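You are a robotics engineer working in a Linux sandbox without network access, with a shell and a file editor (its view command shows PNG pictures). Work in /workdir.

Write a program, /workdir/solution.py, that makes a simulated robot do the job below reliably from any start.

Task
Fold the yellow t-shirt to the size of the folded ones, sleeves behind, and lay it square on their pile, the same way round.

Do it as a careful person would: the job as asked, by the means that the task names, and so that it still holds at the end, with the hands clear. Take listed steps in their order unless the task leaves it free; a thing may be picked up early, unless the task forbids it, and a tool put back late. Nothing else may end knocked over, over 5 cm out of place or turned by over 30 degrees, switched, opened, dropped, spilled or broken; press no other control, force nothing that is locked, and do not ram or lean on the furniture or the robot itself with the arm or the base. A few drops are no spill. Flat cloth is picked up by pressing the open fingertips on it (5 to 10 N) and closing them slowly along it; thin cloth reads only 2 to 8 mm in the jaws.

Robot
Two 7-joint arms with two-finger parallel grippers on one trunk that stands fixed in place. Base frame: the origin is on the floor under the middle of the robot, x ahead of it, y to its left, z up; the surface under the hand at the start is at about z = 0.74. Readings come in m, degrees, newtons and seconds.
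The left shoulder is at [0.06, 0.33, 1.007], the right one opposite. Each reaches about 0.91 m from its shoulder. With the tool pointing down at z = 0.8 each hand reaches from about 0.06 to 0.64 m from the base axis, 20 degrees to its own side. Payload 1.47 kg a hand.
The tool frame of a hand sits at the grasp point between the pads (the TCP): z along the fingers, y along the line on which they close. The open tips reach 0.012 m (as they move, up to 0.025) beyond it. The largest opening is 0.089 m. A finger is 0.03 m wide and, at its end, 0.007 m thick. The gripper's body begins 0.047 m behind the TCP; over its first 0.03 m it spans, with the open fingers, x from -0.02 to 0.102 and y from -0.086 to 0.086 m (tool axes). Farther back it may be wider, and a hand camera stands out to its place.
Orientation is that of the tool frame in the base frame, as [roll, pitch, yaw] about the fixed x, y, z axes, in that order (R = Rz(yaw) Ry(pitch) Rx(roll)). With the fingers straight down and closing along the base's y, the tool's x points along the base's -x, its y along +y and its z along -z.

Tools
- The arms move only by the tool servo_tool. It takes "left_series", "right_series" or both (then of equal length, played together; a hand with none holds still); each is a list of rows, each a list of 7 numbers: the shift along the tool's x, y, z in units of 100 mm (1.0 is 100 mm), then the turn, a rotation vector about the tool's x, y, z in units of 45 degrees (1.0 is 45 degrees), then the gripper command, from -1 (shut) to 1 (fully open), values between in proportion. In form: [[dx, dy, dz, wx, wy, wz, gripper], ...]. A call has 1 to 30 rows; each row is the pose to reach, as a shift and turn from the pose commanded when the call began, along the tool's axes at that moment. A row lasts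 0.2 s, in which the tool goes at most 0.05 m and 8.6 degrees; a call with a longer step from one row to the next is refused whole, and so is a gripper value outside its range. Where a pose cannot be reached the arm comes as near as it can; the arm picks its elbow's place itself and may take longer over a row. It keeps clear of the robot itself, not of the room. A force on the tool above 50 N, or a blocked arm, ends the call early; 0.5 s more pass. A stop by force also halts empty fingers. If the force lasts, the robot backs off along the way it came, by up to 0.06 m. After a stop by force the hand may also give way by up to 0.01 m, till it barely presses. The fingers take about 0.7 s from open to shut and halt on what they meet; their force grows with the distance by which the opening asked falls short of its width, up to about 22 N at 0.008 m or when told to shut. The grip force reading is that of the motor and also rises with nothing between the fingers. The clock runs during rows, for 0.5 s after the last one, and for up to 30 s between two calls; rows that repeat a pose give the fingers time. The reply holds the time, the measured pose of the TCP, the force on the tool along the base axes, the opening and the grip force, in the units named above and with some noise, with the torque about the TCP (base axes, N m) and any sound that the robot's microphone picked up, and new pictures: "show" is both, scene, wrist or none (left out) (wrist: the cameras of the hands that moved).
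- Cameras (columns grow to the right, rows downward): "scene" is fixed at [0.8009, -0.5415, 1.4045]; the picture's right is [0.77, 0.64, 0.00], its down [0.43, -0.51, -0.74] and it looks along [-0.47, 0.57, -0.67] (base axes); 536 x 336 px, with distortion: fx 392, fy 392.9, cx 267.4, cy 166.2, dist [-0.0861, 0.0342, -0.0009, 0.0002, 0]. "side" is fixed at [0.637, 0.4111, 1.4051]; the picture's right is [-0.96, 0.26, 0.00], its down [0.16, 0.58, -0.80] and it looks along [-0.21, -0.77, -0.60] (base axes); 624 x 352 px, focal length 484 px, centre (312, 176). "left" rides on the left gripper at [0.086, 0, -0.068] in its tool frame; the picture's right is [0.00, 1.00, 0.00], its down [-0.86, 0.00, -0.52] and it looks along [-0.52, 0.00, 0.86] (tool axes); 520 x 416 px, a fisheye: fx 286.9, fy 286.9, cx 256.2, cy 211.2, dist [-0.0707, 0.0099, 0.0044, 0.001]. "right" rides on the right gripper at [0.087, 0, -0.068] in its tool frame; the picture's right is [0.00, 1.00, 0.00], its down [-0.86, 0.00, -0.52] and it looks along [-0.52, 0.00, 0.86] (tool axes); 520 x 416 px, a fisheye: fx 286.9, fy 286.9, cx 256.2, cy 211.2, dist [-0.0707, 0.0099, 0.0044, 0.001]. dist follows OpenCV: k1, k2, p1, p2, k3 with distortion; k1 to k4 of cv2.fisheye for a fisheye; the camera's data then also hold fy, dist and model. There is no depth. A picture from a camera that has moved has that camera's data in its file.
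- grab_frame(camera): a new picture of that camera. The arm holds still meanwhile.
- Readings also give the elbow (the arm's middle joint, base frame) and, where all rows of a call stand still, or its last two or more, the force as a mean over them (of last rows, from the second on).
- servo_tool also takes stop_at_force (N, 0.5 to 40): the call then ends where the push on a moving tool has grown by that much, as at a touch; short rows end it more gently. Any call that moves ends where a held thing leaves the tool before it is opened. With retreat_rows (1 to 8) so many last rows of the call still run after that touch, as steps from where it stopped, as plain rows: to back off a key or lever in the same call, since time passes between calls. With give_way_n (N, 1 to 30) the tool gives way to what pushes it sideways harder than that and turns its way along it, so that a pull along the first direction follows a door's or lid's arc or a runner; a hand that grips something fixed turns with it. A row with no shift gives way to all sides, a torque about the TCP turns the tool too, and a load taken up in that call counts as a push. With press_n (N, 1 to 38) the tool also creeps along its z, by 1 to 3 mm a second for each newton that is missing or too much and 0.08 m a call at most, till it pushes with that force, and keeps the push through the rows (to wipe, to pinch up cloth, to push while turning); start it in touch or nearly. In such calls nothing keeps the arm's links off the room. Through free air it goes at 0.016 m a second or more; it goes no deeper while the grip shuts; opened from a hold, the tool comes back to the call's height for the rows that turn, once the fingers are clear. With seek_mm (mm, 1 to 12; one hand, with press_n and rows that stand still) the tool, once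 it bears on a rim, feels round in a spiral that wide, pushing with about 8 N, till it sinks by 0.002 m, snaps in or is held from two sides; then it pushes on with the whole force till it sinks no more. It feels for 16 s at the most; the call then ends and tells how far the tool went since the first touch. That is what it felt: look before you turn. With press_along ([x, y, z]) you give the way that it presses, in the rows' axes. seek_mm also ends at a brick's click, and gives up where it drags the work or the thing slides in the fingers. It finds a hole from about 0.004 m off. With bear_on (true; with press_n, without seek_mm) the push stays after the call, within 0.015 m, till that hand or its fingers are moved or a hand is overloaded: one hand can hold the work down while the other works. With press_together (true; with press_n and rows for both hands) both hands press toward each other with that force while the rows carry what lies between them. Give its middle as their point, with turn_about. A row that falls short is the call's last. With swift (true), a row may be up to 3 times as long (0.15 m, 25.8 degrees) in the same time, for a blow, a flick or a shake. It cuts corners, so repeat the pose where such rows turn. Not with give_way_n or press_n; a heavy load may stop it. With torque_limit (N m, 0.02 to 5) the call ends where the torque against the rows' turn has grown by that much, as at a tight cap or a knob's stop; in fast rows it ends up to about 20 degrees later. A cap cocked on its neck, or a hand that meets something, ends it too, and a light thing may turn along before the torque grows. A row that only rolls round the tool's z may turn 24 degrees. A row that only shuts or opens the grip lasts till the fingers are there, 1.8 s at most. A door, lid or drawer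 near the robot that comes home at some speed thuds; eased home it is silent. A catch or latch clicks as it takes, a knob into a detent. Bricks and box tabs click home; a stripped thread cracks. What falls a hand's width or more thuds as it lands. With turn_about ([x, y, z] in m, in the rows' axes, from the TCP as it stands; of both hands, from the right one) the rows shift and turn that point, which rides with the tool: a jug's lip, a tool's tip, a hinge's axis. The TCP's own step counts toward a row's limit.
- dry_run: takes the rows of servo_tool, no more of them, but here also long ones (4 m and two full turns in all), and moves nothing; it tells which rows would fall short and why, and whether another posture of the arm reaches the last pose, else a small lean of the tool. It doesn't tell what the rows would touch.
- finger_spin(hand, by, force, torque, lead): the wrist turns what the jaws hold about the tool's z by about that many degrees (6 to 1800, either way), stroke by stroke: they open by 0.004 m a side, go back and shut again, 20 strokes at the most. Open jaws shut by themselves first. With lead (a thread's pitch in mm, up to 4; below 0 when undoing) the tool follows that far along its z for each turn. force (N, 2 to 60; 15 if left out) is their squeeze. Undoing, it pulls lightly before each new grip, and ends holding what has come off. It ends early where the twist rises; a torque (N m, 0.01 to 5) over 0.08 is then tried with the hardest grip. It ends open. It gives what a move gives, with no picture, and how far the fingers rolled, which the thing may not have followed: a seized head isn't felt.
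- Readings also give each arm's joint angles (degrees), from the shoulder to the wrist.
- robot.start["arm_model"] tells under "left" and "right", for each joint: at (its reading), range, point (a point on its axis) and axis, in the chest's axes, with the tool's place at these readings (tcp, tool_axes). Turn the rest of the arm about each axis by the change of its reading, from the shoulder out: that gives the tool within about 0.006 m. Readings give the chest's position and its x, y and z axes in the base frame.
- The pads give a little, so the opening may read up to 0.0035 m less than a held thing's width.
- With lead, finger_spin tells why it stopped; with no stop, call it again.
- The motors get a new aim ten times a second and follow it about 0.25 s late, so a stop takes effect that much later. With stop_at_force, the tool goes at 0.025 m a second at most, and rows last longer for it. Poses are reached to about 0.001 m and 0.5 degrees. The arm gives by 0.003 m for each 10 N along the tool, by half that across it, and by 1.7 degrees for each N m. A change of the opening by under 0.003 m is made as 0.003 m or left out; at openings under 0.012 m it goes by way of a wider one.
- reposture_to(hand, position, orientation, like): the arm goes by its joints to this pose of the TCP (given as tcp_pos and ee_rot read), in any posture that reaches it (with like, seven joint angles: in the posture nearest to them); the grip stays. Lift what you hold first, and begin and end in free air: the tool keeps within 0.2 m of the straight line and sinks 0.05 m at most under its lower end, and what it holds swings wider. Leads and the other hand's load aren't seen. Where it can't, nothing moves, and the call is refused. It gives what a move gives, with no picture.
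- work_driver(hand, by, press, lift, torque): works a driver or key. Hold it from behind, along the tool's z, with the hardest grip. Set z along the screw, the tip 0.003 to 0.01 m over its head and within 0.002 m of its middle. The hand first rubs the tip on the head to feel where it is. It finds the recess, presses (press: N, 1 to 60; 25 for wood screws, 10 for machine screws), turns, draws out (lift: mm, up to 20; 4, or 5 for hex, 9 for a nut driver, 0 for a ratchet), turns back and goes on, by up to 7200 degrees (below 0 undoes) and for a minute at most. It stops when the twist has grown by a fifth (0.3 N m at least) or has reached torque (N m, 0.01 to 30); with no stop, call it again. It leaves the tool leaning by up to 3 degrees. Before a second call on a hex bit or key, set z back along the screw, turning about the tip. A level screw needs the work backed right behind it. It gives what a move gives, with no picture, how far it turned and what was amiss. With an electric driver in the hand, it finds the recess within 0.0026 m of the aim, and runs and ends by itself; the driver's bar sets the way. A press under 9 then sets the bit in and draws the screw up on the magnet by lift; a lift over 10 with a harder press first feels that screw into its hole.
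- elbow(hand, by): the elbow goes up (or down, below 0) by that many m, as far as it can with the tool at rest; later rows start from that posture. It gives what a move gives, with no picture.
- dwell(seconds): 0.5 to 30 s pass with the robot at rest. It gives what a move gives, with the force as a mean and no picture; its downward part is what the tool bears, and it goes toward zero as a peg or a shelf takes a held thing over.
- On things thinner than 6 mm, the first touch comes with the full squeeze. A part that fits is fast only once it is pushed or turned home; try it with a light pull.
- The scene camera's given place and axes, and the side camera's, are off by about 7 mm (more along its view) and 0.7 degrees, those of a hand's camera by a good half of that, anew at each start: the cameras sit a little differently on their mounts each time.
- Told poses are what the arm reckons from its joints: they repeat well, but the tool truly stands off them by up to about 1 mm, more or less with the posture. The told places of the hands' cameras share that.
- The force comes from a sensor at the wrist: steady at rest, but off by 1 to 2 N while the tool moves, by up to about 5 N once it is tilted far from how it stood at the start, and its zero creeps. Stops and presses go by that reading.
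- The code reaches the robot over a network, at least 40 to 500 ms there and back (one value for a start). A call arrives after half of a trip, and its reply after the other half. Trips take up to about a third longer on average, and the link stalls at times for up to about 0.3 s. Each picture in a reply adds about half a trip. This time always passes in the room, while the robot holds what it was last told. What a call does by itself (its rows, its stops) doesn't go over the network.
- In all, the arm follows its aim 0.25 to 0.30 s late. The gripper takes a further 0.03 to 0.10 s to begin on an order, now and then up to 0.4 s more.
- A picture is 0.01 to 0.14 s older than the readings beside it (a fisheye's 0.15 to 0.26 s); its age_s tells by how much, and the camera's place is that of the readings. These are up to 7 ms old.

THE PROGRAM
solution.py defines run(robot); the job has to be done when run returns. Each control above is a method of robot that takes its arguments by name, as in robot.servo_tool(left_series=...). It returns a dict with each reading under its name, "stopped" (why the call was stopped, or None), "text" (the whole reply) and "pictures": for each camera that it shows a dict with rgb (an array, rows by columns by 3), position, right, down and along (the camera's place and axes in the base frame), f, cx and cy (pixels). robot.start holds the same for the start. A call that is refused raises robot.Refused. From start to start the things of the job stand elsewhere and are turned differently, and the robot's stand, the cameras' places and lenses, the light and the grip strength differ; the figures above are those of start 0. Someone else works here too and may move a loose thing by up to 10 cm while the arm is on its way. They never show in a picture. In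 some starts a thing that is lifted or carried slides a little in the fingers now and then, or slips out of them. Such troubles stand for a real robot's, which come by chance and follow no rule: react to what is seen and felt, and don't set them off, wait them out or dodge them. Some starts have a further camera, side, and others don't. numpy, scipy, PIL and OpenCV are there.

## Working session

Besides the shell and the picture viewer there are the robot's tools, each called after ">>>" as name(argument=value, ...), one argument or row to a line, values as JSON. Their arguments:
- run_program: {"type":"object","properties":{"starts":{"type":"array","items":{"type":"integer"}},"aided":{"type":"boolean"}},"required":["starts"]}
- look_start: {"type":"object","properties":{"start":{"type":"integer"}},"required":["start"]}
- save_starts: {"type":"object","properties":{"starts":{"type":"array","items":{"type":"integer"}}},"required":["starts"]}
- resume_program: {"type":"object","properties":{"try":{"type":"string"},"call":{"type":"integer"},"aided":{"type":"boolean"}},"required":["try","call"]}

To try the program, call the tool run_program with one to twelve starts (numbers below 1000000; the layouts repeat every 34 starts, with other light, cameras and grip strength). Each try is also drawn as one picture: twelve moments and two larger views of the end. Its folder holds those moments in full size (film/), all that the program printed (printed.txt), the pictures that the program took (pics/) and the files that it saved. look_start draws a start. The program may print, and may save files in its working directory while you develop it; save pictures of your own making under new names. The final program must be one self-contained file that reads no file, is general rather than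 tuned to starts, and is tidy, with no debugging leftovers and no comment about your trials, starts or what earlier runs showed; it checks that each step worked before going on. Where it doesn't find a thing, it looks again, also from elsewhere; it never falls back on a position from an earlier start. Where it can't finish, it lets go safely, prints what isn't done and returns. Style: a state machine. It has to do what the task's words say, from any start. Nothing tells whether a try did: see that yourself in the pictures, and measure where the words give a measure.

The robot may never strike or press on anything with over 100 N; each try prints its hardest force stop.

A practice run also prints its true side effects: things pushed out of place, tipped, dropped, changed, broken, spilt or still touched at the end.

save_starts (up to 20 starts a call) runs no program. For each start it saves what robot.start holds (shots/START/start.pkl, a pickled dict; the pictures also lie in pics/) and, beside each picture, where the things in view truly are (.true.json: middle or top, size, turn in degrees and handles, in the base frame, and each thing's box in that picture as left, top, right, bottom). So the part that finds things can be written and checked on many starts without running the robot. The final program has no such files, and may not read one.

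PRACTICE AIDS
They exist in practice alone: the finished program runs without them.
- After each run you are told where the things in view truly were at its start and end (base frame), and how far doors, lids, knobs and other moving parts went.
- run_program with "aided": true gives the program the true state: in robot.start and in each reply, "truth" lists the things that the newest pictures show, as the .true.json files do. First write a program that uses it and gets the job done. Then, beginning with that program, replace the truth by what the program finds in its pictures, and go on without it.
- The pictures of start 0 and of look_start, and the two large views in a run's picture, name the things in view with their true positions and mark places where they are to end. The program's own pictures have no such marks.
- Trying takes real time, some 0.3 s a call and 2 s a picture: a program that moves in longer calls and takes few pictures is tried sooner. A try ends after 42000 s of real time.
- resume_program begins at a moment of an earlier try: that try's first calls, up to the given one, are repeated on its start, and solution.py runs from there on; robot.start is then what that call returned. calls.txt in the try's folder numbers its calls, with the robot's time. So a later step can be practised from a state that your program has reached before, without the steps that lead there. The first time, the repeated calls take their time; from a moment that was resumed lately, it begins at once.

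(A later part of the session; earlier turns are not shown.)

```bash
cd /workdir; sed -n 400,780p job.py
```

```text
        for _, travel, pinches, yaws in sorted(options, key=lambda option: option[0])[:30]:
            raised = {h: reaching(h, at(grip.spot, TABLE + 0.2), pose.yaw, pose.lean) for h, (grip, pose) in pinches.items()}
            ways = joined(raised, hold(yaws, travel, HANG, gap), *laying(yaws, travel, wide))
            if self.can(pinches, {h: way + leaving(h, way[-1], -place.u, 0.03)[2:] for h, way in ways.items()}):
                break
        else:
            raise OutOfReach("the arms cannot take the shirt up by these corners")
        print("lay", name, place.origin.round(3), place.angle, travel, {h: round(yaws[h]) for h in HANDS})
        self.take_up(pinches)
        self.shirt_at = place.place([0.2, 0])
        hands.go(joined(raised, hold(yaws, travel, HANG, gap)))
        wider = (hold(yaws, travel, HANG, g) for g in np.arange(gap + 0.02, 0.56, 0.02))
        wider = list(itertools.takewhile(lambda station: all(station.values()), wider))
        if wider:
            hands.move(joined(*wider), 0.021, stop_at_force=2.0, show="both")
        hands.expect_hold(HANDS)
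        gap = np.linalg.norm(hands.pose["left"].tip - hands.pose["right"].tip) - P["relax"]
        print("taut", name, round(gap + P["relax"], 3))
        place = place_for(gap)
        self.shirt_at = place.place([0.2, 0])
        hands.go(joined(*laying(yaws, travel, gap)), 0.04)
        self.lays[-1], self.holds = name, [hands.pose[h].tip[:2] for h in HANDS]
        self.front_up = None if name == "corners" else front_up != turns_over
        hands.let_go({h: SIDE[h] * line if pinches[h][0].inward @ across[h] > 0.8 else -place.u for h in HANDS}, 0.03)

    def lay_by_corners(self, name, corners, travels):
        """Lays the shirt down towards the robot from two jutting corners, the left hand's first."""
        self.hang_and_lay(name, {h: [corner_grip(*corner)] for h, corner in zip(HANDS, corners)},
                          {h: corner[1] for h, corner in zip(HANDS, corners)}, self.place_to_spread, travels, drag=0.05)

    def lay_from_hem(self, name, side, place, travels):
        """Lays the shirt down from the corners of its hem, the left hand on that side of it."""
        grips = {h: end_grips(self.cloth, self.hem, side * SIDE[h], 0.012, 0.026, (0, 25, 50), tilt=4) for h in HANDS}
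        self.hang_and_lay(name, grips, {h: -side * SIDE[h] * self.hem.v for h in HANDS},
                          lambda _: Frame(place.place([0.035, 0]), place.angle), travels)

    def left_side(self):
        """The side of the shirt for the left hand, and whether it ends face down that way; it does not where that would cross the arms."""
        side = 1 if self.front_up else -1
        return (side, True) if side * self.hem.v[1] > -0.3 else (-side, False)

    def arc(self, hand, grip, pose, crease, drop, lean):
        """The way of a pinch in an arc over a crease (a frame on it, with `u` the way of the fold).
        It ends low, mirrored and leaning back towards the crease."""
        way, radius = crease.u, max(0.02, -crease.local(grip.spot)[0])
        turn = 2 * wrap(crease.angle - heading(grip.inward))
        poses = []
        for angle in np.linspace(0, np.pi, 9)[1:]:
            share = (1 - np.cos(angle)) / 2
            height = drop * angle / np.pi + 0.75 * radius * abs(np.sin(angle)) ** 0.8
            tilt = pose.lean - way * share * (pose.lean @ way + lean)
            poses.append(reaching(hand, at(grip.spot + way * 2 * radius * share, TABLE + height), pose.yaw + turn * share, tilt))
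        return poses

    def fold(self, choices, crease, drop):
        """Folds over the crease with the best of these choices of pinches, each with its drawback; false if the arms can follow none."""
        hands = self.hands
        for (_, pinches), lean in itertools.product(sorted(choices, key=lambda choice: choice[0])[:30], (22, 0)):
            arcs = {h: self.arc(h, grip, pose, crease, drop, lean) for h, (grip, pose) in pinches.items()}
            if self.can(pinches, {h: arc + leaving(h, arc[-1], crease.u, 0.025)[2:] for h, arc in arcs.items()}):
                break
        else:
            return False
        print("fold", lean, "".join(h[0] for h in pinches), *(self.body.local(g.spot).round(2)[0] for g, _ in pinches.values()))
        self.take_up(pinches)
        hands.go(arcs, 0.04)
        hands.let_go(dict.fromkeys(pinches, crease.u), 0.025)
        if len(pinches) == 2:
            hands.travel({})
        return True

    def put_on_pile(self, choices, fold, length):
        """Lifts the packet by its fold, lets it down beyond the pile's collar end and draws it back over the pile.
        Where the hands do not reach that far, they swing it out."""
        hands, pile, top = self.hands, self.pile, self.pile_height
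        end, beyond = 0.019 - self.pile_size[0] / 2, self.pile_size[0] / 2 + 0.035

        def hold(u, height):
            offsets = {h: -fold.local(grip.spot)[1] for h, (grip, _) in pinches.items()}
            return {h: reaching(h, at(pile.place([u, offsets[h]]), top + height), pose.yaw + wrap(pile.angle - fold.angle - 180),
                                lean * pile.u - 180 * offsets[h] * pile.v) for h, (_, pose) in pinches.items()}

        def swung(back, height):
            return {h: reaching(h, at(pose.tip[:2] - pile.u * back, top + height), pose.yaw, pose.lean * (1 - 2.6 * back))
                    for h, pose in hold(far, length).items()}

        for (_, pinches), lean in itertools.product(sorted(choices, key=lambda choice: choice[0])[:8], (25, 5)):
            far = next((u for u in np.arange(beyond, -0.07, -0.005) if all(hold(u, length).values())), None)
            if far is None:
                continue
            lift = [{h: reaching(h, at(grip.spot + grip.inward * u, z), pose.yaw, pose.lean) for h, (grip, pose) in pinches.items()}
                    for u, z in ((0.005, TABLE + 0.04), (0.05, TABLE + 0.13), (0.1, top + length + 0.02))] + [hold(far, length)]
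            swing = far < beyond - 0.045
            if swing:
                strokes = [(0.07, length), (0.14, length), (0.07, length), (0.0, length - 0.01), (0.005, 0.12),
                           (min(0.03, (far - end) / 4), 0.055)]
                down = [swung(*stroke) for stroke in strokes]
            else:
                down = [hold(far, length - 0.03), hold((far + end) / 2, length / 2 - 0.015)]
            back = [hold(end + 0.025, 0.035), hold(end, 0.024)]
            if self.can(pinches, {h: way + leaving(h, way[-1], -pile.u, 0.04)[2:] for h, way in joined(*lift, *down, *back).items()}):
                break
        else:
            raise OutOfReach("the arms cannot carry the packet to the pile")
        print("carry", round(far, 3), swing, lean)
        self.take_up(pinches)
        hands.go(joined(*lift), 0.035, hold=2, show="both")
        hands.expect_hold(HANDS)
        self.shirt_at = pile.origin
        hands.go(joined(*down, *back), [0.145 if swing else 0.03] * len(down) + [0.03] * len(back), 25, swift=True, show="both")
        hands.let_go(dict.fromkeys(HANDS, -pile.u), 0.04)

    def drawing_out(self, hand):
        """The way on which one hand lays the hanging shirt down at its full length."""
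        place = self.place_to_draw_out(hand)
        for travel in (0.54, 0.48, 0.42, 0.36, 0.3):
            tips = [at(place.place([u, 0]), TABLE + height) for u, height in ((travel, 0.52), (travel / 2, 0.24), (0.0, 0.015))]
            way = [reaching(hand, tip, middle_yaw(hand, tip)) for tip in tips]
            if all(way):
                break
        return way

    def best_to_draw_out(self, choices):
        """The best of these choices of one pinch from which the shirt can be drawn out."""
        ways = {h: self.drawing_out(h) for h in HANDS}
        for _, pinches in sorted(choices, key=lambda choice: choice[0])[:20]:
            if self.can(pinches, {h: [self.raised(h, pose), *ways[h]] for h, (_, pose) in pinches.items()}):
                return pinches
        raise OutOfReach("the arms cannot take the shirt up")

    def lift_and_draw_out(self, pinches):
        self.take_up(pinches)
        self.hands.go({h: self.raised(h, pose) for h, (_, pose) in pinches.items()})
        self.lower()

    @staticmethod
    def raised(hand, pose):
        return reaching(hand, pose.tip + [0, 0, 0.4], pose.yaw)

    def lower(self):
        """Lays down, drawn out lengthwise, whatever still hangs from a hand, and clears the hands."""
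        hands = self.hands
        held = [h for h in hands.holding() if hands.pose[h].p[2] > TABLE + 0.12]
        if len(held) == 1:
            hand, other = held[0], HANDS[held[0] == "left"]
            way = self.drawing_out(hand)
            if hands.move({other: parked(other).but(width=hands.pose[other].width)}) and hands.move({hand: way}):
                self.lays[-1], self.holds = "one corner", [way[-1].tip[:2]]
                self.shirt_at = way[1].tip[:2]
        elif held:
            hands.move({h: reaching(h, at(hands.pose[h].tip, TABLE + 0.1), hands.pose[h].yaw) or hands.pose[h] for h in held})
        hands.clear()

    # -- states

    def survey(self):
        """Finds the table, the shirt and the pile."""
        self.hands.unwind(HANDS)
        pictures = self.look_round()
        self.shirt_at, pile_at = find_on_table(pictures)
        if self.shirt_at is None:
            raise Trouble("the yellow shirt is not in view")
        self.find_pile(pile_at)
        self.table = Table(pictures, self.pile, self.pile_size)
        print("edge", self.table.edge)
        return "assess"

    def assess(self):
        """Tells from the way the shirt lies what it needs next. The more often a lay has been tried, the less is asked of it."""
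        cloth, last, hem_lays = self.find_shirt(), self.lays[-1], self.lays.count("hem")
        if self.on_pile(cloth):
            return "take_off"
        self.body, fit = fit_flat_shirt(cloth, self.table.edge)
        if fit > 0.8 or self.front_up is None:
            self.front_up = cloth.shows_print
        self.hem, length = find_hem(cloth)
        print("assess fit", round(fit, 2), self.body.origin.round(3), round(self.body.angle), "print", cloth.shows_print, self.front_up, "len", round(length, 3), "hem", self.hem and (self.hem.origin.round(3), round(self.hem.angle)), "area", round(cloth.area, 4))
        if fit > max(0.8, 0.92 - 0.04 * hem_lays) and not self.front_up and self.body.u[0] < -0.85:
            return "fold_side"
        if not self.hem and last in ("turn", "hem"):
            across = normal(self.holds[0] - self.holds[1])
            self.hem = Frame(np.mean(self.holds, axis=0), heading(across * np.sign(across @ (cloth.centre - self.holds[0]))))
        if not self.hem or cloth.area < 0.07 and last != "turn":
            tight = last and cloth.area < 0.06 and cloth.length < 0.42
            return "draw_out" if tight or self.lays[-2:] == ["corners"] * 2 else "spread"
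        self.sleeves = find_sleeves(cloth, self.hem, self.holds)
        partly_hidden = length < 0.275 - 0.03 * self.lays.count("sleeves") and last != "turn"
        if self.sleeves and (partly_hidden or last == "hem" and hem_lays % 2 == 0):
            return "lay_by_sleeves"
        return "lay_by_hem"

    def overhang(self, tip):
        """How far a place lies from the last hold, or from the line through the last two."""
        if len(self.holds) == 2:
            return abs(normal(unit(self.holds[0] - self.holds[1])) @ (tip - self.holds[0]))
        return np.linalg.norm(tip - (self.holds[0] if self.holds else self.cloth.centre))

    def spread(self):
        """Opens a heap out by two corners that lie far apart, if possible with the one that hung lowest."""
        def worth(pair):
            return np.linalg.norm(pair[0][0] - pair[1][0]) + 2 * bool(self.holds) * max(self.overhang(tip) for tip, _, _ in pair)

        for pair in sorted(itertools.combinations(self.cloth.corners(), 2), key=worth, reverse=True)[:4]:
            try:
                self.lay_by_corners("corners", sorted(pair, key=lambda corner: -corner[0][1]), (0.47, 0.42, 0.37))
                return "assess"
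            except OutOfReach:
                continue
        return "draw_out"

    def draw_out(self):
        """Lets the shirt fall open from one corner, if possible one of the hem or the one that hung lowest, and lays it down at its full length."""
        def worth(tip):
            return -abs(self.hem.local(tip)[0]) if self.hem else self.overhang(tip)

        choices = [(drawback - 300 * worth(corner[0]), pinches)
                   for corner in self.cloth.corners() for drawback, pinches in self.singles([corner_grip(*corner)])]
        self.lift_and_draw_out(self.best_to_draw_out(choices))
        return "assess"

    def take_off(self):
        """Lifts the shirt off the pile and lays it on the table, to begin afresh."""
        cloth, pile = self.find_shirt(0.4, self.pile_height + 0.012), self.pile
        inside = np.minimum(cloth.depth(cloth.cells), (self.pile_size / 2 - np.abs(pile.local(cloth.cells))).min(axis=1))
        spots = cloth.cells[inside >= min(0.035, inside.max())]
        spot = spots[np.argmax(pile.local(spots).sum(axis=1))]
        grips = [flat_grip(spot, across, self.pile_height + 0.02) for across in (pile.u, pile.v)]
        (hand, (grip, pose)), = self.best_to_draw_out(self.singles(grips)).items()
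        grip.z = self.hands.feel(hand, pose)
        self.lays = [None]
        self.lift_and_draw_out({hand: (grip, grip.shut(pose, 0))})
        return "survey"

    def lay_by_sleeves(self):
        """Hangs the shirt by its sleeves, which unrolls its hem."""
        self.lay_by_corners("sleeves", self.sleeves[::-self.left_side()[0]], (0.4, 0.36))
        return "assess"

    def turn(self):
        """Lays the shirt down sideways from its hem, so that the hands can change corners."""
        self.lay_from_hem("turn", self.left_side()[0], self.place_to_turn(), (0.3, 0.25, 0.2, 0.15))
        return "assess"

    def lay_by_hem(self):
        """Hangs the shirt by its hem and lays it on its front, collar towards the robot."""
        side, face_down = self.left_side()
        if not face_down:
            return "turn"
        self.lay_from_hem("hem", side, self.place_to_fold(), (0.435, 0.41))
        return "assess"

    def flap(self, side, start, end):
        """The grips on what sticks out beyond the pile's width on that side and stretch of the body; none if nothing does."""
        body, half = self.body, self.pile_size[1] / 2
        points = body.local(self.cloth.outline) * [1, side]
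        points = points[(start < points[:, 0]) & (points[:, 0] < end)]
        out = points[:, 1].max(initial=0)
        if out < half + 0.012:
            return []
        stations = points[points[:, 1] > max(half, out - 0.025), 0]
        if start < 0:
            first, variants = stations.min() + 0.022, [(0.0, 0), (0.025, 0), (0.05, 0)]
        else:
            first, variants = np.median(stations), [(0.0, turn) for turn in (0, 25, -25, 50, -50)]
        print("flap", side, round(first, 3), round(out, 3))
        return [edge_grip(self.cloth, body.place([first + shift, side * (out - 0.02)]), direction(body.angle - side * 90 + turn), 0.022, 0.036,
                          tilt=3, drawback=400 * shift + 0.6 * abs(turn)) for shift, turn in variants]

    def collar_end(self):
        """How far the shirt reaches along its body; what is tucked in or hangs over the table's edge is not seen."""
        return max(self.cloth.box(self.body)[1][0], SHIRT_LENGTH)

    def fold_side(self):
        """Folds a side with its sleeve over onto the back, to the pile's width: with both hands if they reach, else piece by piece."""
        body, half = self.body, self.pile_size[1] / 2
        low, high = self.find_shirt().box(body)
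        print("strip", low.round(3), high.round(3))
        if abs(low[0] + self.pile_size[0] - SHIRT_LENGTH) < 0.03:
            return "carry"
        if not (abs(low[0]) < 0.04 and low[1] < 0.03 - half and high[1] > half - 0.03 and -0.06 < high[0] - SHIRT_LENGTH < 0.035):
            return "assess"
        for side in (-1, 1):
            corner, sleeve, waist = (self.flap(side, *stretch) for stretch in ((-0.04, 0.025), (ARMPIT - 0.02, SHIRT_LENGTH), (0.025, ARMPIT - 0.02)))
            if corner or sleeve or waist:
                break
        else:
            return "fold_hem"

        def crease(hands):
            hem_end, collar_end = (body.place([u, side * (half - inset)]) for u, inset in zip((0, SHIRT_LENGTH), P["side_bias"][hands]))
            return Frame(hem_end, heading(collar_end - hem_end) - side * 90)

        both = [choice for hand_grips in ((corner, sleeve), (sleeve, corner)) if corner and sleeve
                for choice in self.pairs(dict(zip(HANDS, hand_grips)))]
        if self.fold(both, crease(2), P["side_drop"]) or any(self.fold(self.singles(grips), crease(1), P["side_drop"]) for grips in (corner, sleeve, waist)):
            return "fold_side"
        raise OutOfReach("the arms cannot fold this side")

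    def fold_hem(self):
        """Folds the hem up to the collar, to the pile's length: by its corners if the hands reach them, else by its middle."""
        body = self.body
        line = self.collar_end() - self.pile_size[0] + 0.008
        corners = {h: end_grips(self.cloth, body, -SIDE[h], P["hem_inset"], P["hem_depth"], (0, 15, -15, 30), tilt=4) for h in HANDS}
        low, high = self.cloth.box(body)
        hem = np.mean([body.local(corners[h][0].spot) for h in HANDS], axis=0)
        shoulders = np.array([2 * line - hem[0], (low[1] + high[1]) / 2])
        crease = Frame(body.place((hem + shoulders) / 2), body.angle + heading(shoulders - hem))
        middle = [edge_grip(self.cloth, body.place(hem), direction(body.angle + turn), 0.035, 0.053, tilt=4, drawback=abs(turn)) for turn in (0, 20, -20, 40, -40)]
        if not (self.fold(self.pairs(corners, (10, 16, 22)), crease, 0.022) or self.fold(self.singles(middle), crease, 0.022)):
            raise OutOfReach("the arms cannot fold the hem up")
        self.shirt_at = body.place([line + self.pile_size[0] / 2, 0])
        return "carry"

    def carry(self):
        """Takes the packet by its fold and lays it on the pile, which brings its front up."""
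        self.find_pile(self.pile.origin)
        low, high = self.find_shirt(0.35, TABLE + 0.012).box(self.body)
        size = np.array([self.collar_end(), high[1]]) - low
        print("packet", size.round(3), low.round(3), high.round(3))
        if np.abs(size - self.pile_size + [0.005, 0.01]).max() > 0.03 and self.begin_afresh("the packet is not of the pile's size"):
            return "draw_out"
        fold = Frame(self.body.place([low[0], (low[1] + high[1]) / 2]), self.body.angle)
        corners = {h: end_grips(self.cloth, fold, -SIDE[h], 0.022, P["carry_depth"], [0], tilt=P["carry_tilt"]) for h in HANDS}
        self.put_on_pile(self.pairs(corners, (10, 16, 22)), fold, size[0])
        return "check"

    def check(self):
        """Measures the shirt against the pile, and takes it off again unless it lies neatly."""
        cloth = self.find_shirt(0.33, self.pile_height + 0.012)
        self.hands.travel({}, show="both")
        low, high = cloth.box(self.pile)
        faults = departures(cloth, self.pile, self.pile_size)
        print("result", (low + self.pile_size / 2).round(3), (high - self.pile_size / 2).round(3), cloth.shows_print and fit_folded(cloth)[1].round(3), {k: round(v, 2) for k, v in faults.items()})
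        fault = max(faults, key=faults.get)
        if faults[fault] <= 1:
            return None
        if not self.begin_afresh(fault):
            raise Unfinished(fault)
        return "take_off" if self.on_pile(cloth) else "survey"

    def recover(self):
        """Lays down what the hands still hold, parks them and goes back to where the job can be taken up again."""
        self.lower()
        self.hands.unwind(HANDS)
        return self.resume


TRIES = {"survey": 9, "assess": 45, "spread": 14, "draw_out": 14, "take_off": 7, "lay_by_sleeves": 9, "turn": 14, "lay_by_hem": 28,
         "fold_side": 40, "fold_hem": 9, "carry": 9, "check": 6, "recover": 15}
OUT_OF_REACH = {"lay_by_sleeves": "lay_by_hem", "turn": "draw_out", "lay_by_hem": "draw_out", "fold_side": "draw_out",
                "fold_hem": "draw_out", "carry": "draw_out", "draw_out": "assess", "take_off": "draw_out"}
AFTER_TROUBLE = {"survey": "survey", "fold_side": "fold_side", "fold_hem": "fold_side", "carry": "carry", "check": "check"}


def run(robot):
    job, state, visits = Job(robot), "survey", dict.fromkeys(TRIES, 0)
    try:
        while state:
            visits[state] += 1
            if visits[state] > TRIES[state]:
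                raise Unfinished(f"the step {state} did not work")
            print("STATE", state)
            try:
                state = getattr(job, state)()
            except OutOfReach as trouble:
                print(f"TROUBLE {state}: {trouble}")
                state = OUT_OF_REACH[state]
            except (Trouble, robot.Refused) as trouble:
                print(f"TROUBLE {state}: {trouble}")
                state, job.resume = "recover", AFTER_TROUBLE.get(state, "assess")
    except Unfinished as reason:
        job.recover()
        print(f"The shirt is not folded on the pile: {reason}.")
```

```bash
cd /workdir; cat vision.py; cat dev.py; cat tools/drv.py; cat tools/dryall.py
```

```text
from core import *

# ---------------------------------------------------------------- seeing

TABLE = 0.74
GRIPPER_IN_PICTURE = np.array([[0, 416], [0, 325], [70, 300], [108, 232], [160, 232], [182, 300], [170, 348], [342, 348],
                               [330, 300], [352, 232], [404, 232], [442, 300], [520, 325], [520, 416]], np.int32)
HALF_SHIRT = np.array([[0.0, 0.156], [0.25, 0.156], [0.25, 0.19], [0.335, 0.235], [0.39, 0.135], [0.423, 0.057], [0.432, 0.046],
                       [0.428, 0.0]])
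SHIRT = np.vstack([HALF_SHIRT, HALF_SHIRT[-2::-1] * [1, -1]])
SHIRT_LENGTH, HALF_BODY, ARMPIT = 0.432, 0.156, 0.25


def project(picture, points):
    """The columns and rows at which a hand's fisheye camera sees these points."""
    x, y, z = ((points - picture["position"]) @ picture[axis] for axis in ("right", "down", "along"))
    r = np.hypot(x, y) + 1e-9
    angle = np.arctan2(r, z)
    bent = angle * (1 + sum(k * angle ** (2 * i + 2) for i, k in enumerate(picture["dist"]))) / r
    return np.float32(picture["cx"] + picture["f"] * bent * x), np.float32(picture["cy"] + picture["fy"] * bent * y)


def mount_error(picture):
    """How far a hand's camera sits off its told place (right, down), from where it sees the open fingertips."""
    sin, cos = np.sin(np.radians(CAMERA_TILT)), np.cos(np.radians(CAMERA_TILT))
    axes = np.array([[0.0, 1.0, 0.0], [-cos, 0.0, -sin], [-sin, 0.0, cos]])
    camera = {**picture, "position": CAMERA_AT, "right": axes[0], "down": axes[1], "along": axes[2]}
    edges = [((-15, 45.5, -10), (-15, 45.5, 12), (0, -1, 0)), ((-15, 45.5, 12), (15, 45.5, 12), (0, -1, 0)),
             ((15, 47, 12), (15, 51, 12), (1, 0, 0.6)), ((15, 53, 12), (15, 53, -2), (0, 1, 0))]
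    rim, out = (np.vstack([part, part * [1, -1, 1]]) / 1000 for part in (
        np.vstack([np.linspace(a, b, 8) for a, b, _ in edges]), np.repeat([e[2] for e in edges], 8, axis=0)))
    shifts = np.mgrid[-0.008:0.008:41j, -0.008:0.008:41j].reshape(2, -1).T
    rim = rim - (shifts @ axes[:2])[:, None]
    light = np.log(picture["rgb"].mean(axis=2, dtype=np.float32) + 30)
    outside, inside = (cv2.remap(light, *project(camera, rim + s * 0.7 * out), cv2.INTER_LINEAR) for s in (1, -1))
    contrast = (outside - inside).mean(axis=1)
    return shifts[np.argmax(contrast)] if contrast.max() > 0.2 else np.zeros(2)


def table_colour(picture):
    """The table's redness and blueness in a picture that it fills for the most part."""
    r, g, b = np.float32(picture["rgb"][20:230, 100:420]).reshape(-1, 3).T + 4
    warm = (r > 1.03 * g) & (g > b)
    return np.median(np.log(r / g)[warm]), np.median((b / g)[warm])


def along_outline(points, gap):
    """Points at even gaps along a closed outline."""
    ring = np.vstack([points, points[:1]])
    run = np.r_[0, np.cumsum(np.linalg.norm(np.diff(ring, axis=0), axis=1))]
    marks = np.arange(0, run[-1], gap)
    return np.stack([np.interp(marks, run, ring[:, k]) for k in (0, 1)], axis=1)


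def disc(cells):
    return cv2.getStructuringElement(cv2.MORPH_ELLIPSE, (cells, cells))


class Frame:
    """An origin on the table with an axis `u` and, to its left, an axis `v`."""

    def __init__(self, origin, angle):
        self.origin, self.angle = np.array(origin, float), float(angle)
        self.u = direction(angle)
        self.v = normal(self.u)

    def place(self, uv):
        return self.origin + np.asarray(uv) @ np.array([self.u, self.v])

    def local(self, xy):
        return (np.asarray(xy) - self.origin) @ np.array([self.u, self.v]).T

    def outside(self, xy, size):
        """How far these places lie outside a rectangle of that size round the origin."""
        return np.linalg.norm(np.maximum(np.abs(self.local(xy)) - size / 2, 0), axis=-1)


class View:
    """A picture laid flat on a level plane as a grid of cells, with colours taken against the table's."""

    def __init__(self, picture, z, centre, half=0.4, cell=0.002):
        self.low, self.cell, self.z = np.asarray(centre) - half, cell, z
        steps = np.arange(0, 2 * half, cell)
        self.xy = self.low + np.stack(np.meshgrid(steps, steps, indexing="ij"), axis=-1)
        pixels = project(picture, np.dstack([self.xy, np.full(self.xy.shape[:2], z)]))
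        usable = cv2.circle(np.zeros(picture["rgb"].shape[:2], np.uint8), (int(picture["cx"]), int(picture["cy"])), 268, 1, -1)
        cv2.fillPoly(usable, [GRIPPER_IN_PICTURE], 0)
        self.seen = cv2.erode(cv2.remap(usable, *pixels, cv2.INTER_NEAREST), disc(5)) > 0
        self.rgb = cv2.remap(np.float32(picture["rgb"]), *pixels, cv2.INTER_LINEAR)
        r, g, b = np.moveaxis(cv2.GaussianBlur(self.rgb, (0, 0), 0.002 / cell) + 4, 2, 0)
        red, blue = picture["table colour"]
        for _ in range(2):
            self.red, self.blue = np.log(r / g) - red, b / g / blue
            wood = self.seen & (np.abs(self.red) < 0.13) & (np.abs(self.blue - 1) < 0.2)
            if wood.sum() > 500:
                red, blue = red + np.median(self.red[wood]), blue * np.median(self.blue[wood])
        self.light = g / np.median(g[wood if wood.sum() > 500 else self.seen])
        self.print_colour = self.seen & (self.red > 0.28)

    def read(self, layer, xy):
        """The layer's values at these places."""
        cells = np.moveaxis((np.asarray(xy) - self.low) / self.cell, -1, 0)
        return map_coordinates(layer, cells, order=1, mode="nearest")

    def patches(self, colour, least):
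        """The patches with at least so many square metres of that colour, each with the print on it, the biggest first."""
        mask = cv2.morphologyEx(np.uint8(colour | self.print_colour), cv2.MORPH_CLOSE, disc(3))
        count, labels = cv2.connectedComponents(cv2.morphologyEx(mask, cv2.MORPH_OPEN, disc(3)))
        areas = np.bincount(labels[colour], minlength=count + 1)[1:] * self.cell ** 2
        return (Patch(self, labels == 1 + k) for k in np.argsort(-areas) if areas[k] > least)

    def yellow(self):
        return self.seen & (self.blue < 0.78) & (np.abs(self.red) < 0.28) & (self.light > 0.3)

    def shirt(self):
        sure = self.yellow()
        if sure.sum() * self.cell ** 2 < 0.006:
            return None
        level = 0.55 + 0.45 * np.median(self.blue[sure])
        return next(self.patches(self.seen & (self.blue < level) & (self.red > -0.2) & (self.light > 0.15), 0.006), None)

    def teal(self):
        return self.seen & (self.red < -0.3) & (self.blue < 1.5) & (self.light > 0.25)

    def pile_top(self):
        return next((top for top in self.patches(self.teal(), 0.015) if top.shows_print), None)

    def bare(self):
        """The cells that show the bare table."""
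        return self.seen & (np.abs(self.red) < 0.13) & (np.abs(self.blue - 1) < 0.2) & (self.light > 0.4)


class Patch:
    """A piece of cloth as seen in a view."""

    def __init__(self, view, mask):
        ring = max(cv2.findContours(np.uint8(mask), cv2.RETR_EXTERNAL, cv2.CHAIN_APPROX_NONE)[0], key=cv2.contourArea)
        self.view, self.mask = view, cv2.drawContours(np.zeros(mask.shape, np.uint8), [ring], 0, 1, -1) > 0
        self.cells = view.xy[self.mask]
        self.centre, self.area = self.cells.mean(axis=0), len(self.cells) * view.cell ** 2
        self.outline = along_outline(view.low + ring[:, 0, ::-1] * view.cell, 0.002)
        self.length = 2 * cv2.minEnclosingCircle(ring)[1] * view.cell
        inner, outer = (cv2.distanceTransform(np.uint8(m), cv2.DIST_L2, 5) for m in (self.mask, ~self.mask))
        self.depth_map = (inner - outer) * view.cell
        self.print_cells = view.xy[self.mask & view.print_colour]
        self.shows_print = len(self.print_cells) * view.cell ** 2 > 2e-4
        self.cut_off = (cv2.dilate(np.uint8(self.mask), disc(5)) > view.seen).sum() * view.cell > 0.06

    def depth(self, xy):
        """How far these places lie inside the outline."""
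        return self.view.read(self.depth_map, xy)

    def near(self, xy, radius):
        return self.cells[np.linalg.norm(self.cells - xy, axis=1) < radius]

    def still_there(self, picture, xy):
        """Whether a new picture shows the cloth round that place as this one does."""
        view = View(picture, self.view.z, xy, 0.2)
        depth, near = self.depth(view.xy), np.linalg.norm(view.xy - xy, axis=2) < 0.06
        changed = (view.bare() & (depth > 0.01)) | (view.yellow() & (depth < -0.01))
        return np.sum(changed & near) <= 0.2 * np.sum((view.bare() | view.yellow()) & near)

    def corners(self):
        """The outline's jutting corners, each as its tip, the way into the cloth and its angle."""
        kernel = np.float32(disc(2 * round(0.035 / self.view.cell) + 1))
        angles = 360 * self.view.read(cv2.filter2D(np.float32(self.mask), -1, kernel / kernel.sum()), self.outline)
        corners = []
        for angle, tip in sorted(zip(angles, self.outline), key=lambda c: c[0]):
            if angle < 145 and all(np.linalg.norm(tip - c[0]) > 0.05 for c in corners):
                corners.append((tip, unit(self.near(tip, 0.05).mean(axis=0) - tip), angle))
        return corners

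    def box(self, frame):
        """The lowest and the highest (u, v) of the cloth in that frame."""
        points = frame.local(self.outline)
        return points.min(axis=0), points.max(axis=0)


def fit_flat_shirt(cloth, edge):
    """The frame (hem's middle, towards the collar) in which the outline of the flat shirt's body best fits the cloth,
    and how much of that outline it then matches. The sleeves may lie as they like, and so may what hangs over the table's edge."""
    rim = along_outline(SHIRT, 0.008)
    rim = rim[(rim[:, 0] < ARMPIT - 0.02) | (np.abs(rim[:, 1]) < 0.13)]
    middle = np.array([0.215, 0.0])

    def frame(p):
        return Frame(p[:2] - direction(p[2]) * middle[0], p[2])

    def misfit(p, soft):
        places = frame(p).place(rim)
        gaps = cloth.depth(places) - np.clip(p[3], -0.002, 0.006)
        gaps = np.where(gaps < 0, np.minimum(0, gaps + np.clip(edge - places[:, 0], 0, 0.04)), gaps)
        return np.mean(gaps ** 2 / (gaps ** 2 + soft ** 2))

    starts = sorted((np.r_[cloth.centre, a, 0.0] for a in range(-180, 180, 10)), key=lambda p: misfit(p, 0.03))
    fits = []
    for p in starts[:4]:
        for soft in (0.025, 0.008):
            simplex = np.vstack([p, p + np.diag([0.01, 0.01, 4.0, 0.002])])
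            p = minimize(misfit, p, args=(soft,), method="Nelder-Mead",
                         options={"initial_simplex": simplex, "xatol": 0.05, "fatol": 1e-4}).x
        fits.append((misfit(p, 0.012), frame(p)))
    error, best = min(fits, key=lambda fit: fit[0])
    return best, 1 - error


def stitching(cloth):
    """For each point of the outline, how clearly a line of stitches runs along inside it; plain cloth gives about 1."""
    view, smooth = cloth.view, gaussian_filter1d(cloth.outline, 5, axis=0, mode="wrap")
    along = np.roll(smooth, -1, axis=0) - np.roll(smooth, 1, axis=0)
    inward = along[:, ::-1] * [-1, 1] / (np.linalg.norm(along, axis=1, keepdims=True) + 1e-9)
    inward *= np.sign(cloth.depth(smooth + 0.01 * inward).mean())
    places = smooth[:, None] + np.arange(0, 0.06, 0.001)[:, None] * inward[:, None]
    shade = gaussian_filter1d(view.read(np.log(view.rgb @ [1, 1, 2] + 8), places), 3, axis=0, mode="wrap")
    groove = np.minimum(shade[:, :-6], shade[:, 6:]) - shade[:, 3:-3]
    return groove[:, :27].max(axis=1) / max(np.percentile(groove[:, 27:].max(axis=1), 40), 0.004)


def find_hem(cloth):
    """The longest straight, stitched stretch of the outline, as its frame (middle, into the cloth) and its length;
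    no frame if there is none longer than a cuff."""
    outline, stitched = cloth.outline, np.clip(stitching(cloth) / 2 - 0.7, 0, 1)
    bends = cv2.approxPolyDP(np.float32(outline), 0.005, True)[:, 0]
    best = (0.0, None, 0.0)
    for i, j in itertools.permutations([np.linalg.norm(outline - bend, axis=1).argmin() for bend in bends], 2):
        stretch = np.arange(i, j if j > i else j + len(outline)) % len(outline)
        length, frame = np.linalg.norm(outline[j] - outline[i]), Frame((outline[i] + outline[j]) / 2, heading(outline[j] - outline[i]) + 90)
        if 0.15 < length < 0.335 and stitched[stretch].mean() > 0.35 and np.ptp(frame.local(outline[stretch])[:, 0]) < 0.012 + 0.03 * length:
            if cloth.depth(frame.place([[0.025, 0]]))[0] < 0:
                frame = Frame(frame.origin, frame.angle + 180)
            best = max(best, (length * (0.1 + stitched[stretch].mean()), frame, length), key=lambda found: found[0])
    return best[1:]


def find_sleeves(cloth, hem, held):
    """The corners that jut out farthest to the right and to the left of the upper body, seen from the hem;
    places that were last held count for less. None if there are no two such corners."""
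    corners = [corner for corner in cloth.corners() if hem.local(corner[0])[0] > 0.11]

    def jut(side, tip):
        return side * hem.local(tip)[1] - 0.04 * any(np.linalg.norm(tip - place) < 0.05 for place in held)

    sleeves = [max(corners, key=lambda corner: jut(side, corner[0])) for side in (-1, 1) if corners]
    return sleeves if sleeves and hem.v @ (sleeves[1][0] - sleeves[0][0]) > 0.22 else None


def fit_folded(patch):
    """The frame (middle, towards the collar) and the length and width of a folded shirt that shows its print."""
    towards = heading(patch.centre - patch.print_cells.mean(axis=0))
    frame = Frame(patch.centre, towards)
    for _ in range(3):
        points, (low, high) = frame.local(patch.outline), patch.box(frame)
        sides = points[np.abs(points[:, 0] - (low[0] + high[0]) / 2) < 0.3 * (high[0] - low[0])]
        slope = np.mean([np.polyfit(*sides[s * sides[:, 1] > 0].T, 1)[0] for s in (1, -1)])
        frame = Frame(patch.centre, frame.angle + np.degrees(np.arctan(slope)))
    low, high = patch.box(frame)
    return Frame(frame.place((low + high) / 2), frame.angle), high - low


def departures(cloth, pile, pile_size):
    """The ways in which the shirt departs from one folded neatly on the pile, each as a share of what is allowed."""
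    if not cloth.shows_print:
        return {"its front is not up": np.inf}
    (frame, size), (low, high) = fit_folded(cloth), cloth.box(pile)
    u, v = frame.local(cloth.outline).T
    middle = np.abs(u) < size[0] / 2 - 0.025
    edges = [v[middle & (v > 0)], -v[middle & (v < 0)], -u[(np.abs(v) < size[1] / 2 - 0.025) & (u < 0)]]
    jut = max(outer.max() - np.median(edge) for outer, edge in zip((v, -v, -u), edges))
    beside = [cloth.depth(top.outline) for top in cloth.view.patches(cloth.view.teal() & ~cloth.mask, 2e-4)]
    bare = max((-depths.min() for depths in beside if depths.max() > -0.006), default=0.0)
    return {"it is not of the pile's size": np.abs(size - pile_size).max() / 0.023,
            "it is off the pile's edges": max(np.abs(np.r_[-low, high] - np.tile(pile_size / 2, 2)).max() / 0.023, bare / 0.028),
            "it is not square on the pile": abs(wrap(frame.angle - pile.angle)) / 8,
            "its collar is off the middle": abs(frame.local(cloth.print_cells)[:, 1].mean()) / 0.022,
            "a part of it sticks out": jut / 0.015}


def find_on_table(pictures):
    """The shirt's middle and the pile's in pictures of the whole table, each None if it is not in view."""
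    shirts = [View(picture, TABLE, (0.6, 0.0), 0.8, 0.004).shirt() for picture in pictures]
    tops = [View(picture, TABLE + 0.05, (0.6, 0.0), 0.8, 0.004).pile_top() for picture in pictures]
    return [max(filter(None, patches), key=lambda patch: patch.area).centre if any(patches) else None for patches in (shirts, tops)]


class Table:
    """The table's near edge and the room between the things on it, the shirt and the pile aside."""

    def __init__(self, pictures, pile, pile_size):
        views = [View(picture, TABLE, (0.6, 0.0), 0.8, 0.004) for picture in pictures]
        self.view, x, y = views[0], views[0].xy[:, 0, 0], views[0].xy[0, :, 1]
        free = np.any([view.bare() for view in views], axis=0)
        for shirt in filter(None, (view.shirt() for view in views)):
            free |= shirt.depth_map > -0.02
        ahead = np.abs(y + 0.1) < 0.25
        seen = np.any([view.seen for view in views], axis=0)
        self.edge = x[(free[:, ahead].sum(axis=1) <= 0.5 * seen[:, ahead].sum(axis=1)) & (x < 0.5)].max()
        free[x < self.edge + 0.015] = True
        free |= pile.outside(self.view.xy, pile_size) < 0.09
        free = cv2.morphologyEx(np.uint8(free), cv2.MORPH_CLOSE, disc(3))
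        self.room_map = cv2.distanceTransform(free, cv2.DIST_L2, 5) * self.view.cell

    def room(self, xy, radii=0.0):
        """How far the worst of these places, or of the discs round them, is from anything that stands on the table."""
        return float((self.view.read(self.room_map, xy) - radii).min())
"development helpers: logging wrapper and truth access"
import time,os,json,builtins,numpy as np
def print(*a,**k):
    with open("log.txt","a") as o: builtins.print(*a,file=o)
class TimeUp(Exception):pass
class Logged:
    def __init__(s,robot,limit=1e9):
        s.limit=limit
        s.r=robot;s.start=robot.start;s.Refused=robot.Refused;s.t0=time.time();s.n=0;s.truth={};s.eat(robot.start)
    def eat(s,r):
        for t in r.get('truth') or []: s.truth[t['name']]=t
    @property
    def shirt(s): return s.truth['yellow t-shirt']
    def __getattr__(s,name):
        def call(**k):
            if time.time()-s.t0>s.limit: raise TimeUp()
            s.n+=1;r=getattr(s.r,name)(**k);s.eat(r)
            if name=='dry_run':
                if 'every row' not in r['text']: print(f'#{s.n} dry:',r['text'][:330],flush=True)
            elif name=='grab_frame': print(f'#{s.n} pic',k['camera'],flush=True)
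            else:
                extra=[l for l in r['text'].split('\n') if not l.startswith(('clock','left_','right_','chest','left joints','right joints','truth'))]
                f=lambda v,d=3:'('+','.join(f'{x:.{d}f}' for x in v)+')'
                print(f"#{s.n} [{r['clock']:.1f}|{time.time()-s.t0:.0f}]",*[f"{h[0]}{f(r[h+'_tcp_pos'])} w{r[h+'_grip_width']*1000:.1f} F{f(r[h+'_contact_force'],1)} j{f(np.array(r[h+'_joint angles'])[[0,2,6]],0)}" for h in('left','right') if h+'_series' in k or name!='servo_tool'],*[e[:200] for e in extra],flush=True)
            if r.get('truth') and r.get('pictures'):
                for t in r['truth']:
                    if t['name'].startswith(('yellow','folded teal')):
                        with open('truth.jsonl','a') as o:o.write(json.dumps({'call':s.n,'clock':r.get('clock'),'cams':list(r['pictures']),**t})+'\n')
            return r
        return call
def start_number():
    return int(os.environ.get('MOCK_START') or os.getcwd().split('start')[-1].split('_')[0])

def drive(run,robot,minutes):
    import traceback
    try: run(Logged(robot,minutes*60))
    except TimeUp: print('TIME UP')
    except Exception: print(traceback.format_exc())
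import sys;sys.path[:0]=['/workdir','/workdir/tools']
import job,dev
A,B,C=[dict(side_bias=b,attempts=1) for b in ((.0235,.0195),(.029,.0175),(.034,.0165))]
V={94:A,95:B,97:C,98:B,70:A,134:B,41:C,42:A,50:B,65:C,68:C,101:A}
def run(robot):
    n=dev.start_number();job.P.update(V.get(n,{}));dev.print(V.get(n))
    dev.drive(job.run,robot,150)
import sys,os,importlib,traceback;sys.path[:0]=['/workdir','/workdir/tools']
import core,dev,mock
def run(robot):
    k=dev.start_number();A=core.Arms(robot)
    for h in core.HANDS: A.reposture(h,core.parked(h))
    for n in range(k,34,12):
        os.environ['MOCK_START']=str(n);dev.print('=== start',n);sys.modules.pop('job',None)
        import job
        job.Table=lambda *a:mock.TABLES[n];m=mock.Mock(n);m.real=A;dev.drive(job.run,m,20);dev.print('END',m.stage)
```

```bash
cd /workdir; cat tools/mock.py; cat tools/drydig.py; cat tools/mockall.sh; cat tools/mockdrv.py
```

```text
"kinematic mock with a scripted, drawn cloth: checks row limits, reach, wrist range and the code paths"
import sys,os,pickle,json,numpy as np,runpy,cv2
sys.path.insert(0,'/workdir')
from scipy.spatial.transform import Rotation as Rot
import core,vision
import vision
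from vision import Frame,SHIRT,along_outline,project,HANDS
SH=pickle.load(open('/workdir/tools/shapes.pkl','rb'))
TABLES=pickle.load(open('/workdir/tools/tables.pkl','rb'));EDGE={n:t.edge for n,t in TABLES.items()}
rect=lambda a,b,c,d:np.array([[a,c],[b,c],[b,d],[a,d]])
circ=lambda c,r:np.array(c)+r*np.array([core.direction(a) for a in range(0,360,20)])
YEL,RED,TEAL,WOOD,DARK=(200,160,45),(205,70,50),(70,120,115),(165,135,108),(150,118,30)
class Refused(Exception):pass
class Mock:
    Refused=Refused
    def __init__(s,n):
        s.start=pickle.load(open(f'/workdir/shots/{n%34}/start.pkl','rb'));T={}
        for c in s.start['pictures']:
            for t in json.load(open(f'/workdir/shots/{n%34}/pics/000_{c}.true.json'))['things']:T[t['name']]=t
        s.T=T;s.t=0;s.edge=EDGE[n%34];s.k=0
        for h in HANDS: s.start['pictures'][h]['rgb']=np.full((416,520,3),128,np.uint8)
        s.p={h:np.array(s.start[h+'_tcp_pos']) for h in HANDS};s.R={h:Rot.from_euler('xyz',s.start[h+'_ee_rot'],degrees=True).as_matrix() for h in HANDS}
        s.w={h:0.0888 for h in HANDS};s.yaw={h:0. for h in HANDS}
        sh=T['yellow t-shirt'];c=np.array(sh['centre'][:2]);s.fr=Frame(c,core.heading(np.array(sh['neck'][:2])-c));s.stage='heap';s.shape=SH['heap']
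        t=T['folded teal t-shirt'];s.pile=Frame(t['centre'][:2],t['yaw']+90);s.stop=T.get('caddy stopper',{'centre':[0,-.7]})['centre'][1]
        s.grab={};s.top=None;s.rolled=int(os.environ.get('MOCK_ROLLED',n%2))
    def tip(s,h): return s.p[h]+s.R[h][:,2]*core.tip_length(s.w[h])
    def released(s,hs):
        tips=[s.tip(h)[:2] for h in hs]
        if len(hs)==2 and s.top is not None:
            mid=(tips[0]+tips[1])/2;f=Frame(mid,core.heading(tips[0]-tips[1])-90)
            if f.u@(s.top-mid)<0: f=Frame(mid,f.angle+180)
            if s.stage=='heap': s.fr,s.stage,s.shape=f,'s1',SH['s1']
            elif np.linalg.norm(tips[0]-tips[1])>.38: s.fr,s.stage,s.shape=Frame(f.place([.35,0]),f.angle+180),'turned',np.array([[0,.156],[.25,.156],[.27,.19],[.35,.235],[.36,0],[.35,-.235],[.27,-.19],[.25,-.156],[0,-.156]])
            elif f.u[0]>-.7: s.fr,s.stage,s.shape=Frame(f.place([-.04,0]),f.angle),'turned',np.array([[0,.156],[.2,.15],[.25,.18],[.31,.1],[.31,-.1],[.25,-.18],[.2,-.15],[0,-.156]])
            else: s.fr,s.stage,s.shape=Frame(f.place([-.04,0]),f.angle),'flat',along_outline(SHIRT*np.where(np.abs(SHIRT[:,1:])>.2,[1,.9],1),.005)
        elif s.stage in('flat','side'):
            vs=[s.fr.local(s.grab[h])[1] for h in hs]
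            if min(vs)*max(vs)<0: s.stage='packet';s.shape=rect(.21,.432,-.084,.084)
            else: v=vs[0];s.stage='side';lim=.078+(.3*np.abs(s.shape[:,0])+(s.shape[:,0]>.25) if len(hs)==1 and s.fr.local(s.grab[hs[0]])[0]<.15 else 0);s.shape[:,1]=np.sign(v)*np.minimum(s.shape[:,1]*np.sign(v),lim)
        elif s.top is not None and s.stage!='packet': s.fr=Frame(tips[0],core.heading(s.top-tips[0]));s.stage='heap';s.shape=np.array([[0,0],[.2,.07],[.4,.06],[.5,0],[.35,-.06],[.15,-.05]])
        else: s.stage='placed';s.fr=s.pile;s.shape=rect(-.11,.11,-.092,.092)
        s.grab={};s.top=None
    def pic(s,c):
        if c not in HANDS: return s.start['pictures'][c]
        R=s.R[c];sn,cs=np.sin(np.radians(31.2)),np.cos(np.radians(31.2))
        p={**s.start['pictures'][c],'position':s.p[c]+R@core.CAMERA_AT,'right':R[:,1],'down':R@[-cs,0,-sn],'along':R@[-sn,0,cs]}
        im=np.full((416,520,3),60,np.uint8);e=s.edge
        def draw(xy,z,col):
            q=along_outline(xy,.004);u,v=project(p,np.c_[q,np.full(len(q),z)]);cv2.fillPoly(im,[np.int32(np.c_[u,v]*16)],col,cv2.LINE_AA,4)
        for y in np.arange(-1,.5,.1): draw(rect(e,e+.7,y,y+.11),.74,WOOD)
        draw(rect(e+.42,e+.6,-1,s.stop+.205),.74,(200,200,210));draw(rect(e+.08,e+.3,-1,s.stop+.02),.74,(90,120,100))
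        for z in(.745,.76,.78,.802): draw(s.pile.place(rect(-.108,.108,-.09,.09)),z,TEAL if z>.8 else (60,70,110))
        draw(s.pile.place(circ((-.05,0),.03)),.802,RED)
        z=.817 if s.stage=='placed' else .745
        draw(s.fr.place(np.array([[-.01,.14],[.04,.2],[.12,.19],[.1,.14],[.2,.1],[.41,.09],[.37,-.13],[.06,-.11],[.04,-.15],[-.01,-.15]]) if s.stage=='s1' and s.rolled else s.shape),z,YEL)
        if s.stage=='s1': draw(s.fr.place(circ((.07,.02),.02)),z,RED);draw(s.fr.place(np.array([[.392,.08],[.389,.08],[.352,-.12],[.355,-.12]]) if s.rolled else Frame(*SH['hem']).place(rect(.016,.019,-.14,.14))),z,DARK)
        if s.stage=='turned': draw(s.fr.place(rect(.016,.019,-.15,.15)),z,DARK)
        if s.stage=='placed': draw(s.fr.place(circ((-.05,0),.03)),z,RED)
        p['rgb']=im;s.k+=1
        if os.environ.get('MOCK_PICS'): cv2.imwrite(f'/tmp/mock/{s.k:03d}.png',im[...,::-1])
        return p
    def rd(s,h,p,R,yaw): return core.Pose.read({h+'_tcp_pos':p,h+'_ee_rot':Rot.from_matrix(R).as_euler('xyz',degrees=True)},h,yaw,0)
    def run(s,k,dry):
        ser={h:k[h+'_series'] for h in HANDS if k.get(h+'_series')}
        n=len(next(iter(ser.values())));assert all(len(v)==n for v in ser.values())
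        if not 1<=n<=30: raise Refused('rows')
        m=3 if k.get('swift') else 1
        P={h:[(s.p[h],s.R[h])]+[(s.p[h]+s.R[h]@np.array(r[:3])/10,s.R[h]@Rot.from_rotvec(np.array(r[3:6])*45,degrees=True).as_matrix()) for r in v] for h,v in ser.items()}
        for h,v in P.items():
            for a,b in zip(v,v[1:]):
                if not dry and(np.linalg.norm(a[0]-b[0])>0.05*m or np.degrees(Rot.from_matrix(a[1].T@b[1]).magnitude())>8.6*m): raise Refused('step')
        yaw=dict(s.yaw)
        for i in range(1,n+1):
            for h in P:
                q=s.rd(h,*P[h][i],yaw[h]);yaw[h]=q.yaw
                if not 0.14<core.stretch(h,q)<0.649: return f'{h} hand would fall short: row {i} stretch {core.stretch(h,q):.3f} {q.p}'
                if abs(q.yaw-core.middle_yaw(h,q.p))>185: return f'{h} hand would fall short: row {i} joint 7'
            if not dry:
                rel=[]
                for h in P:
                    w=max(0.006,(ser[h][i-1][6]+1)*0.0444);s.p[h],s.R[h]=P[h][i];s.yaw[h]=yaw[h]
                    if w>.0061 and h in s.grab and s.w[h]<.0061: rel.append(h)
                    if w<.0061<s.w[h]: s.grab[h]=s.tip(h)[:2]
                    s.w[h]=w
                if rel: s.released(rel)
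                if s.grab and min(s.p[h][2] for h in s.grab)>1.13: s.top=np.mean([s.p[h][:2] for h in s.grab],axis=0)
                s.t+=0.2
                if 3<k.get('stop_at_force',0)<5 and s.stage=='placed' and min(s.tip(h)[2] for h in P)<.812: return 'stopped: touch'
                if k.get('stop_at_force',9)<3 and np.linalg.norm(s.tip('left')-s.tip('right'))>(.45 if s.stage=='s1' and s.rolled else .28): return 'stopped: the force on the tool changed'
    def force(s,h):
        R=s.R[h];low=s.tip(h)[2]-.013*abs(R[2,0])-(s.w[h]/2+.006)*abs(R[2,1]);floor=.812 if s.stage=='placed' and s.pile.outside(s.p[h][:2],np.array([.22,.18]))==0 else .7415
        return [0,0,float(np.clip((floor-low)*3000,0,60))]
    def reply(s,text='',stopped=None,cams=()):
        r={'text':text,'stopped':stopped,'clock':s.t,'pictures':{c:s.pic(c) for c in cams}}
        for h in HANDS: r.update({h+'_tcp_pos':list(s.p[h].round(4)),h+'_ee_rot':list(Rot.from_matrix(s.R[h]).as_euler('xyz',degrees=True).round(1)),h+'_grip_width':s.w[h],h+'_contact_force':s.force(h),h+'_grasp_force':0,h+'_joint angles':[0]*7})
        return r
    real=None
    def poses(s,k):
        W={}
        for h in HANDS:
            q=s.rd(h,s.p[h],s.R[h],s.yaw[h]);q.width=s.w[h];W[h]=[q]
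            for r in k.get(h+'_series') or []:
                q=s.rd(h,s.p[h]+s.R[h]@np.array(r[:3])/10,s.R[h]@Rot.from_rotvec(np.array(r[3:6])*45,degrees=True).as_matrix(),q.yaw);q.width=(r[6]+1)*.0444;W[h].append(q)
        return W
    def ask(s,W):
        A=s.real;paths=A.fill(W,.4,100.)
        return A.robot.dry_run(**{h+'_series':A.rows(h,p[:30]) for h,p in paths.items()})['text']
    def dry_run(s,**k):
        if s.real:
            try: t=s.ask({h:w[1:] for h,w in s.poses(k).items()})
            except s.real.robot.Refused as e: t='REFUSED fall short '+str(e)
            return {'text':t,'stopped':None}
        return {'text':s.run(k,True) or 'every row is in reach','stopped':None}
    def servo_tool(s,**k):
        if s.real and s.t>8 and k.get('stop_at_force',9)>3:
            t=s.ask({h:[w[0]]+w[1::2]+w[-1:] for h,w in s.poses(k).items()})
            if 'fall short' in t: open('log.txt','a').write('MOVE '+t[:260]+'\n')
        t=s.run(k,False);s.t+=0.7
        return s.reply(t or '',t if t and t.startswith('stopped') else None,[h for h in HANDS if k.get(h+'_series')] if k.get('show') in('wrist','both') else [])
    def grab_frame(s,camera): return s.reply(cams=[camera])
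    def reposture_to(s,hand,position,orientation,like=None):
        s.p[hand]=np.array(position);s.R[hand]=Rot.from_euler('xyz',orientation,degrees=True).as_matrix();s.t+=3
        s.yaw[hand]=s.rd(hand,s.p[hand],s.R[hand],core.middle_yaw(hand,position)).yaw;return s.reply()
    def dwell(s,seconds): s.t+=seconds;return s.reply()
if __name__=='__main__':
    os.makedirs('/tmp/mock',exist_ok=True);os.chdir('/tmp/mock');open('log.txt','w')
    for n in sys.argv[1:]:
        os.environ['MOCK_START']=n;open('log.txt','a').write(f'=== start {n}\n');sys.modules.pop('job',None)
        m=Mock(int(n));runpy.run_path(os.environ.get('MOCK_FILE','/workdir/solution.py'))['run'](m);print(n,m.stage,round(m.t))
import sys,glob,re
T=''.join(open(f).read() for f in glob.glob(f'/workdir/runs/{sys.argv[1]}_start*/log.txt'))
for b in sorted(T.split('=== start ')[1:],key=lambda b:int(b.split()[0])):
    L=b.split('\n');o=[L[0]];nd=0
    for i,l in enumerate(L):
        if 'dry:' in l: nd+=1
        if l.startswith('lay hem'): o.append('H'+' '.join(re.findall(r'-?\d+\.\d*',l)[:3]));nd=0
        if l.startswith('fold'):
            r=re.findall(r"\], (-?\d+), (-?\d+), (-?\d+), (-?\d+)\)",L[i+1]);o.append(l[5:].replace('0.','.')+' r'+','.join(x[2] for x in r)+(f' d{nd}' if nd else ''));nd=0
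        if l.startswith(('TROUBLE','MOVE')) or 'Error' in l: o.append(re.sub(r'hand would fall short|\(1 is at the shoulder\)|the arm would|; (another|no clear).*','',l)[:90])
    print('|'.join(o))
cd /workdir; python3 tools/mock.py ${@:-$(seq 0 33)} | tr '\n' ';'; echo; bash tools/digest.sh /tmp/mock/log.txt
import sys;sys.path[:0]=['/workdir','/workdir/tools']
import job,dev,pickle
TABLES=pickle.load(open('/workdir/tools/tables.pkl','rb'))
def run(robot):
    job.Table=lambda *a:TABLES[dev.start_number()%34]
    dev.drive(job.run,robot,130)
```

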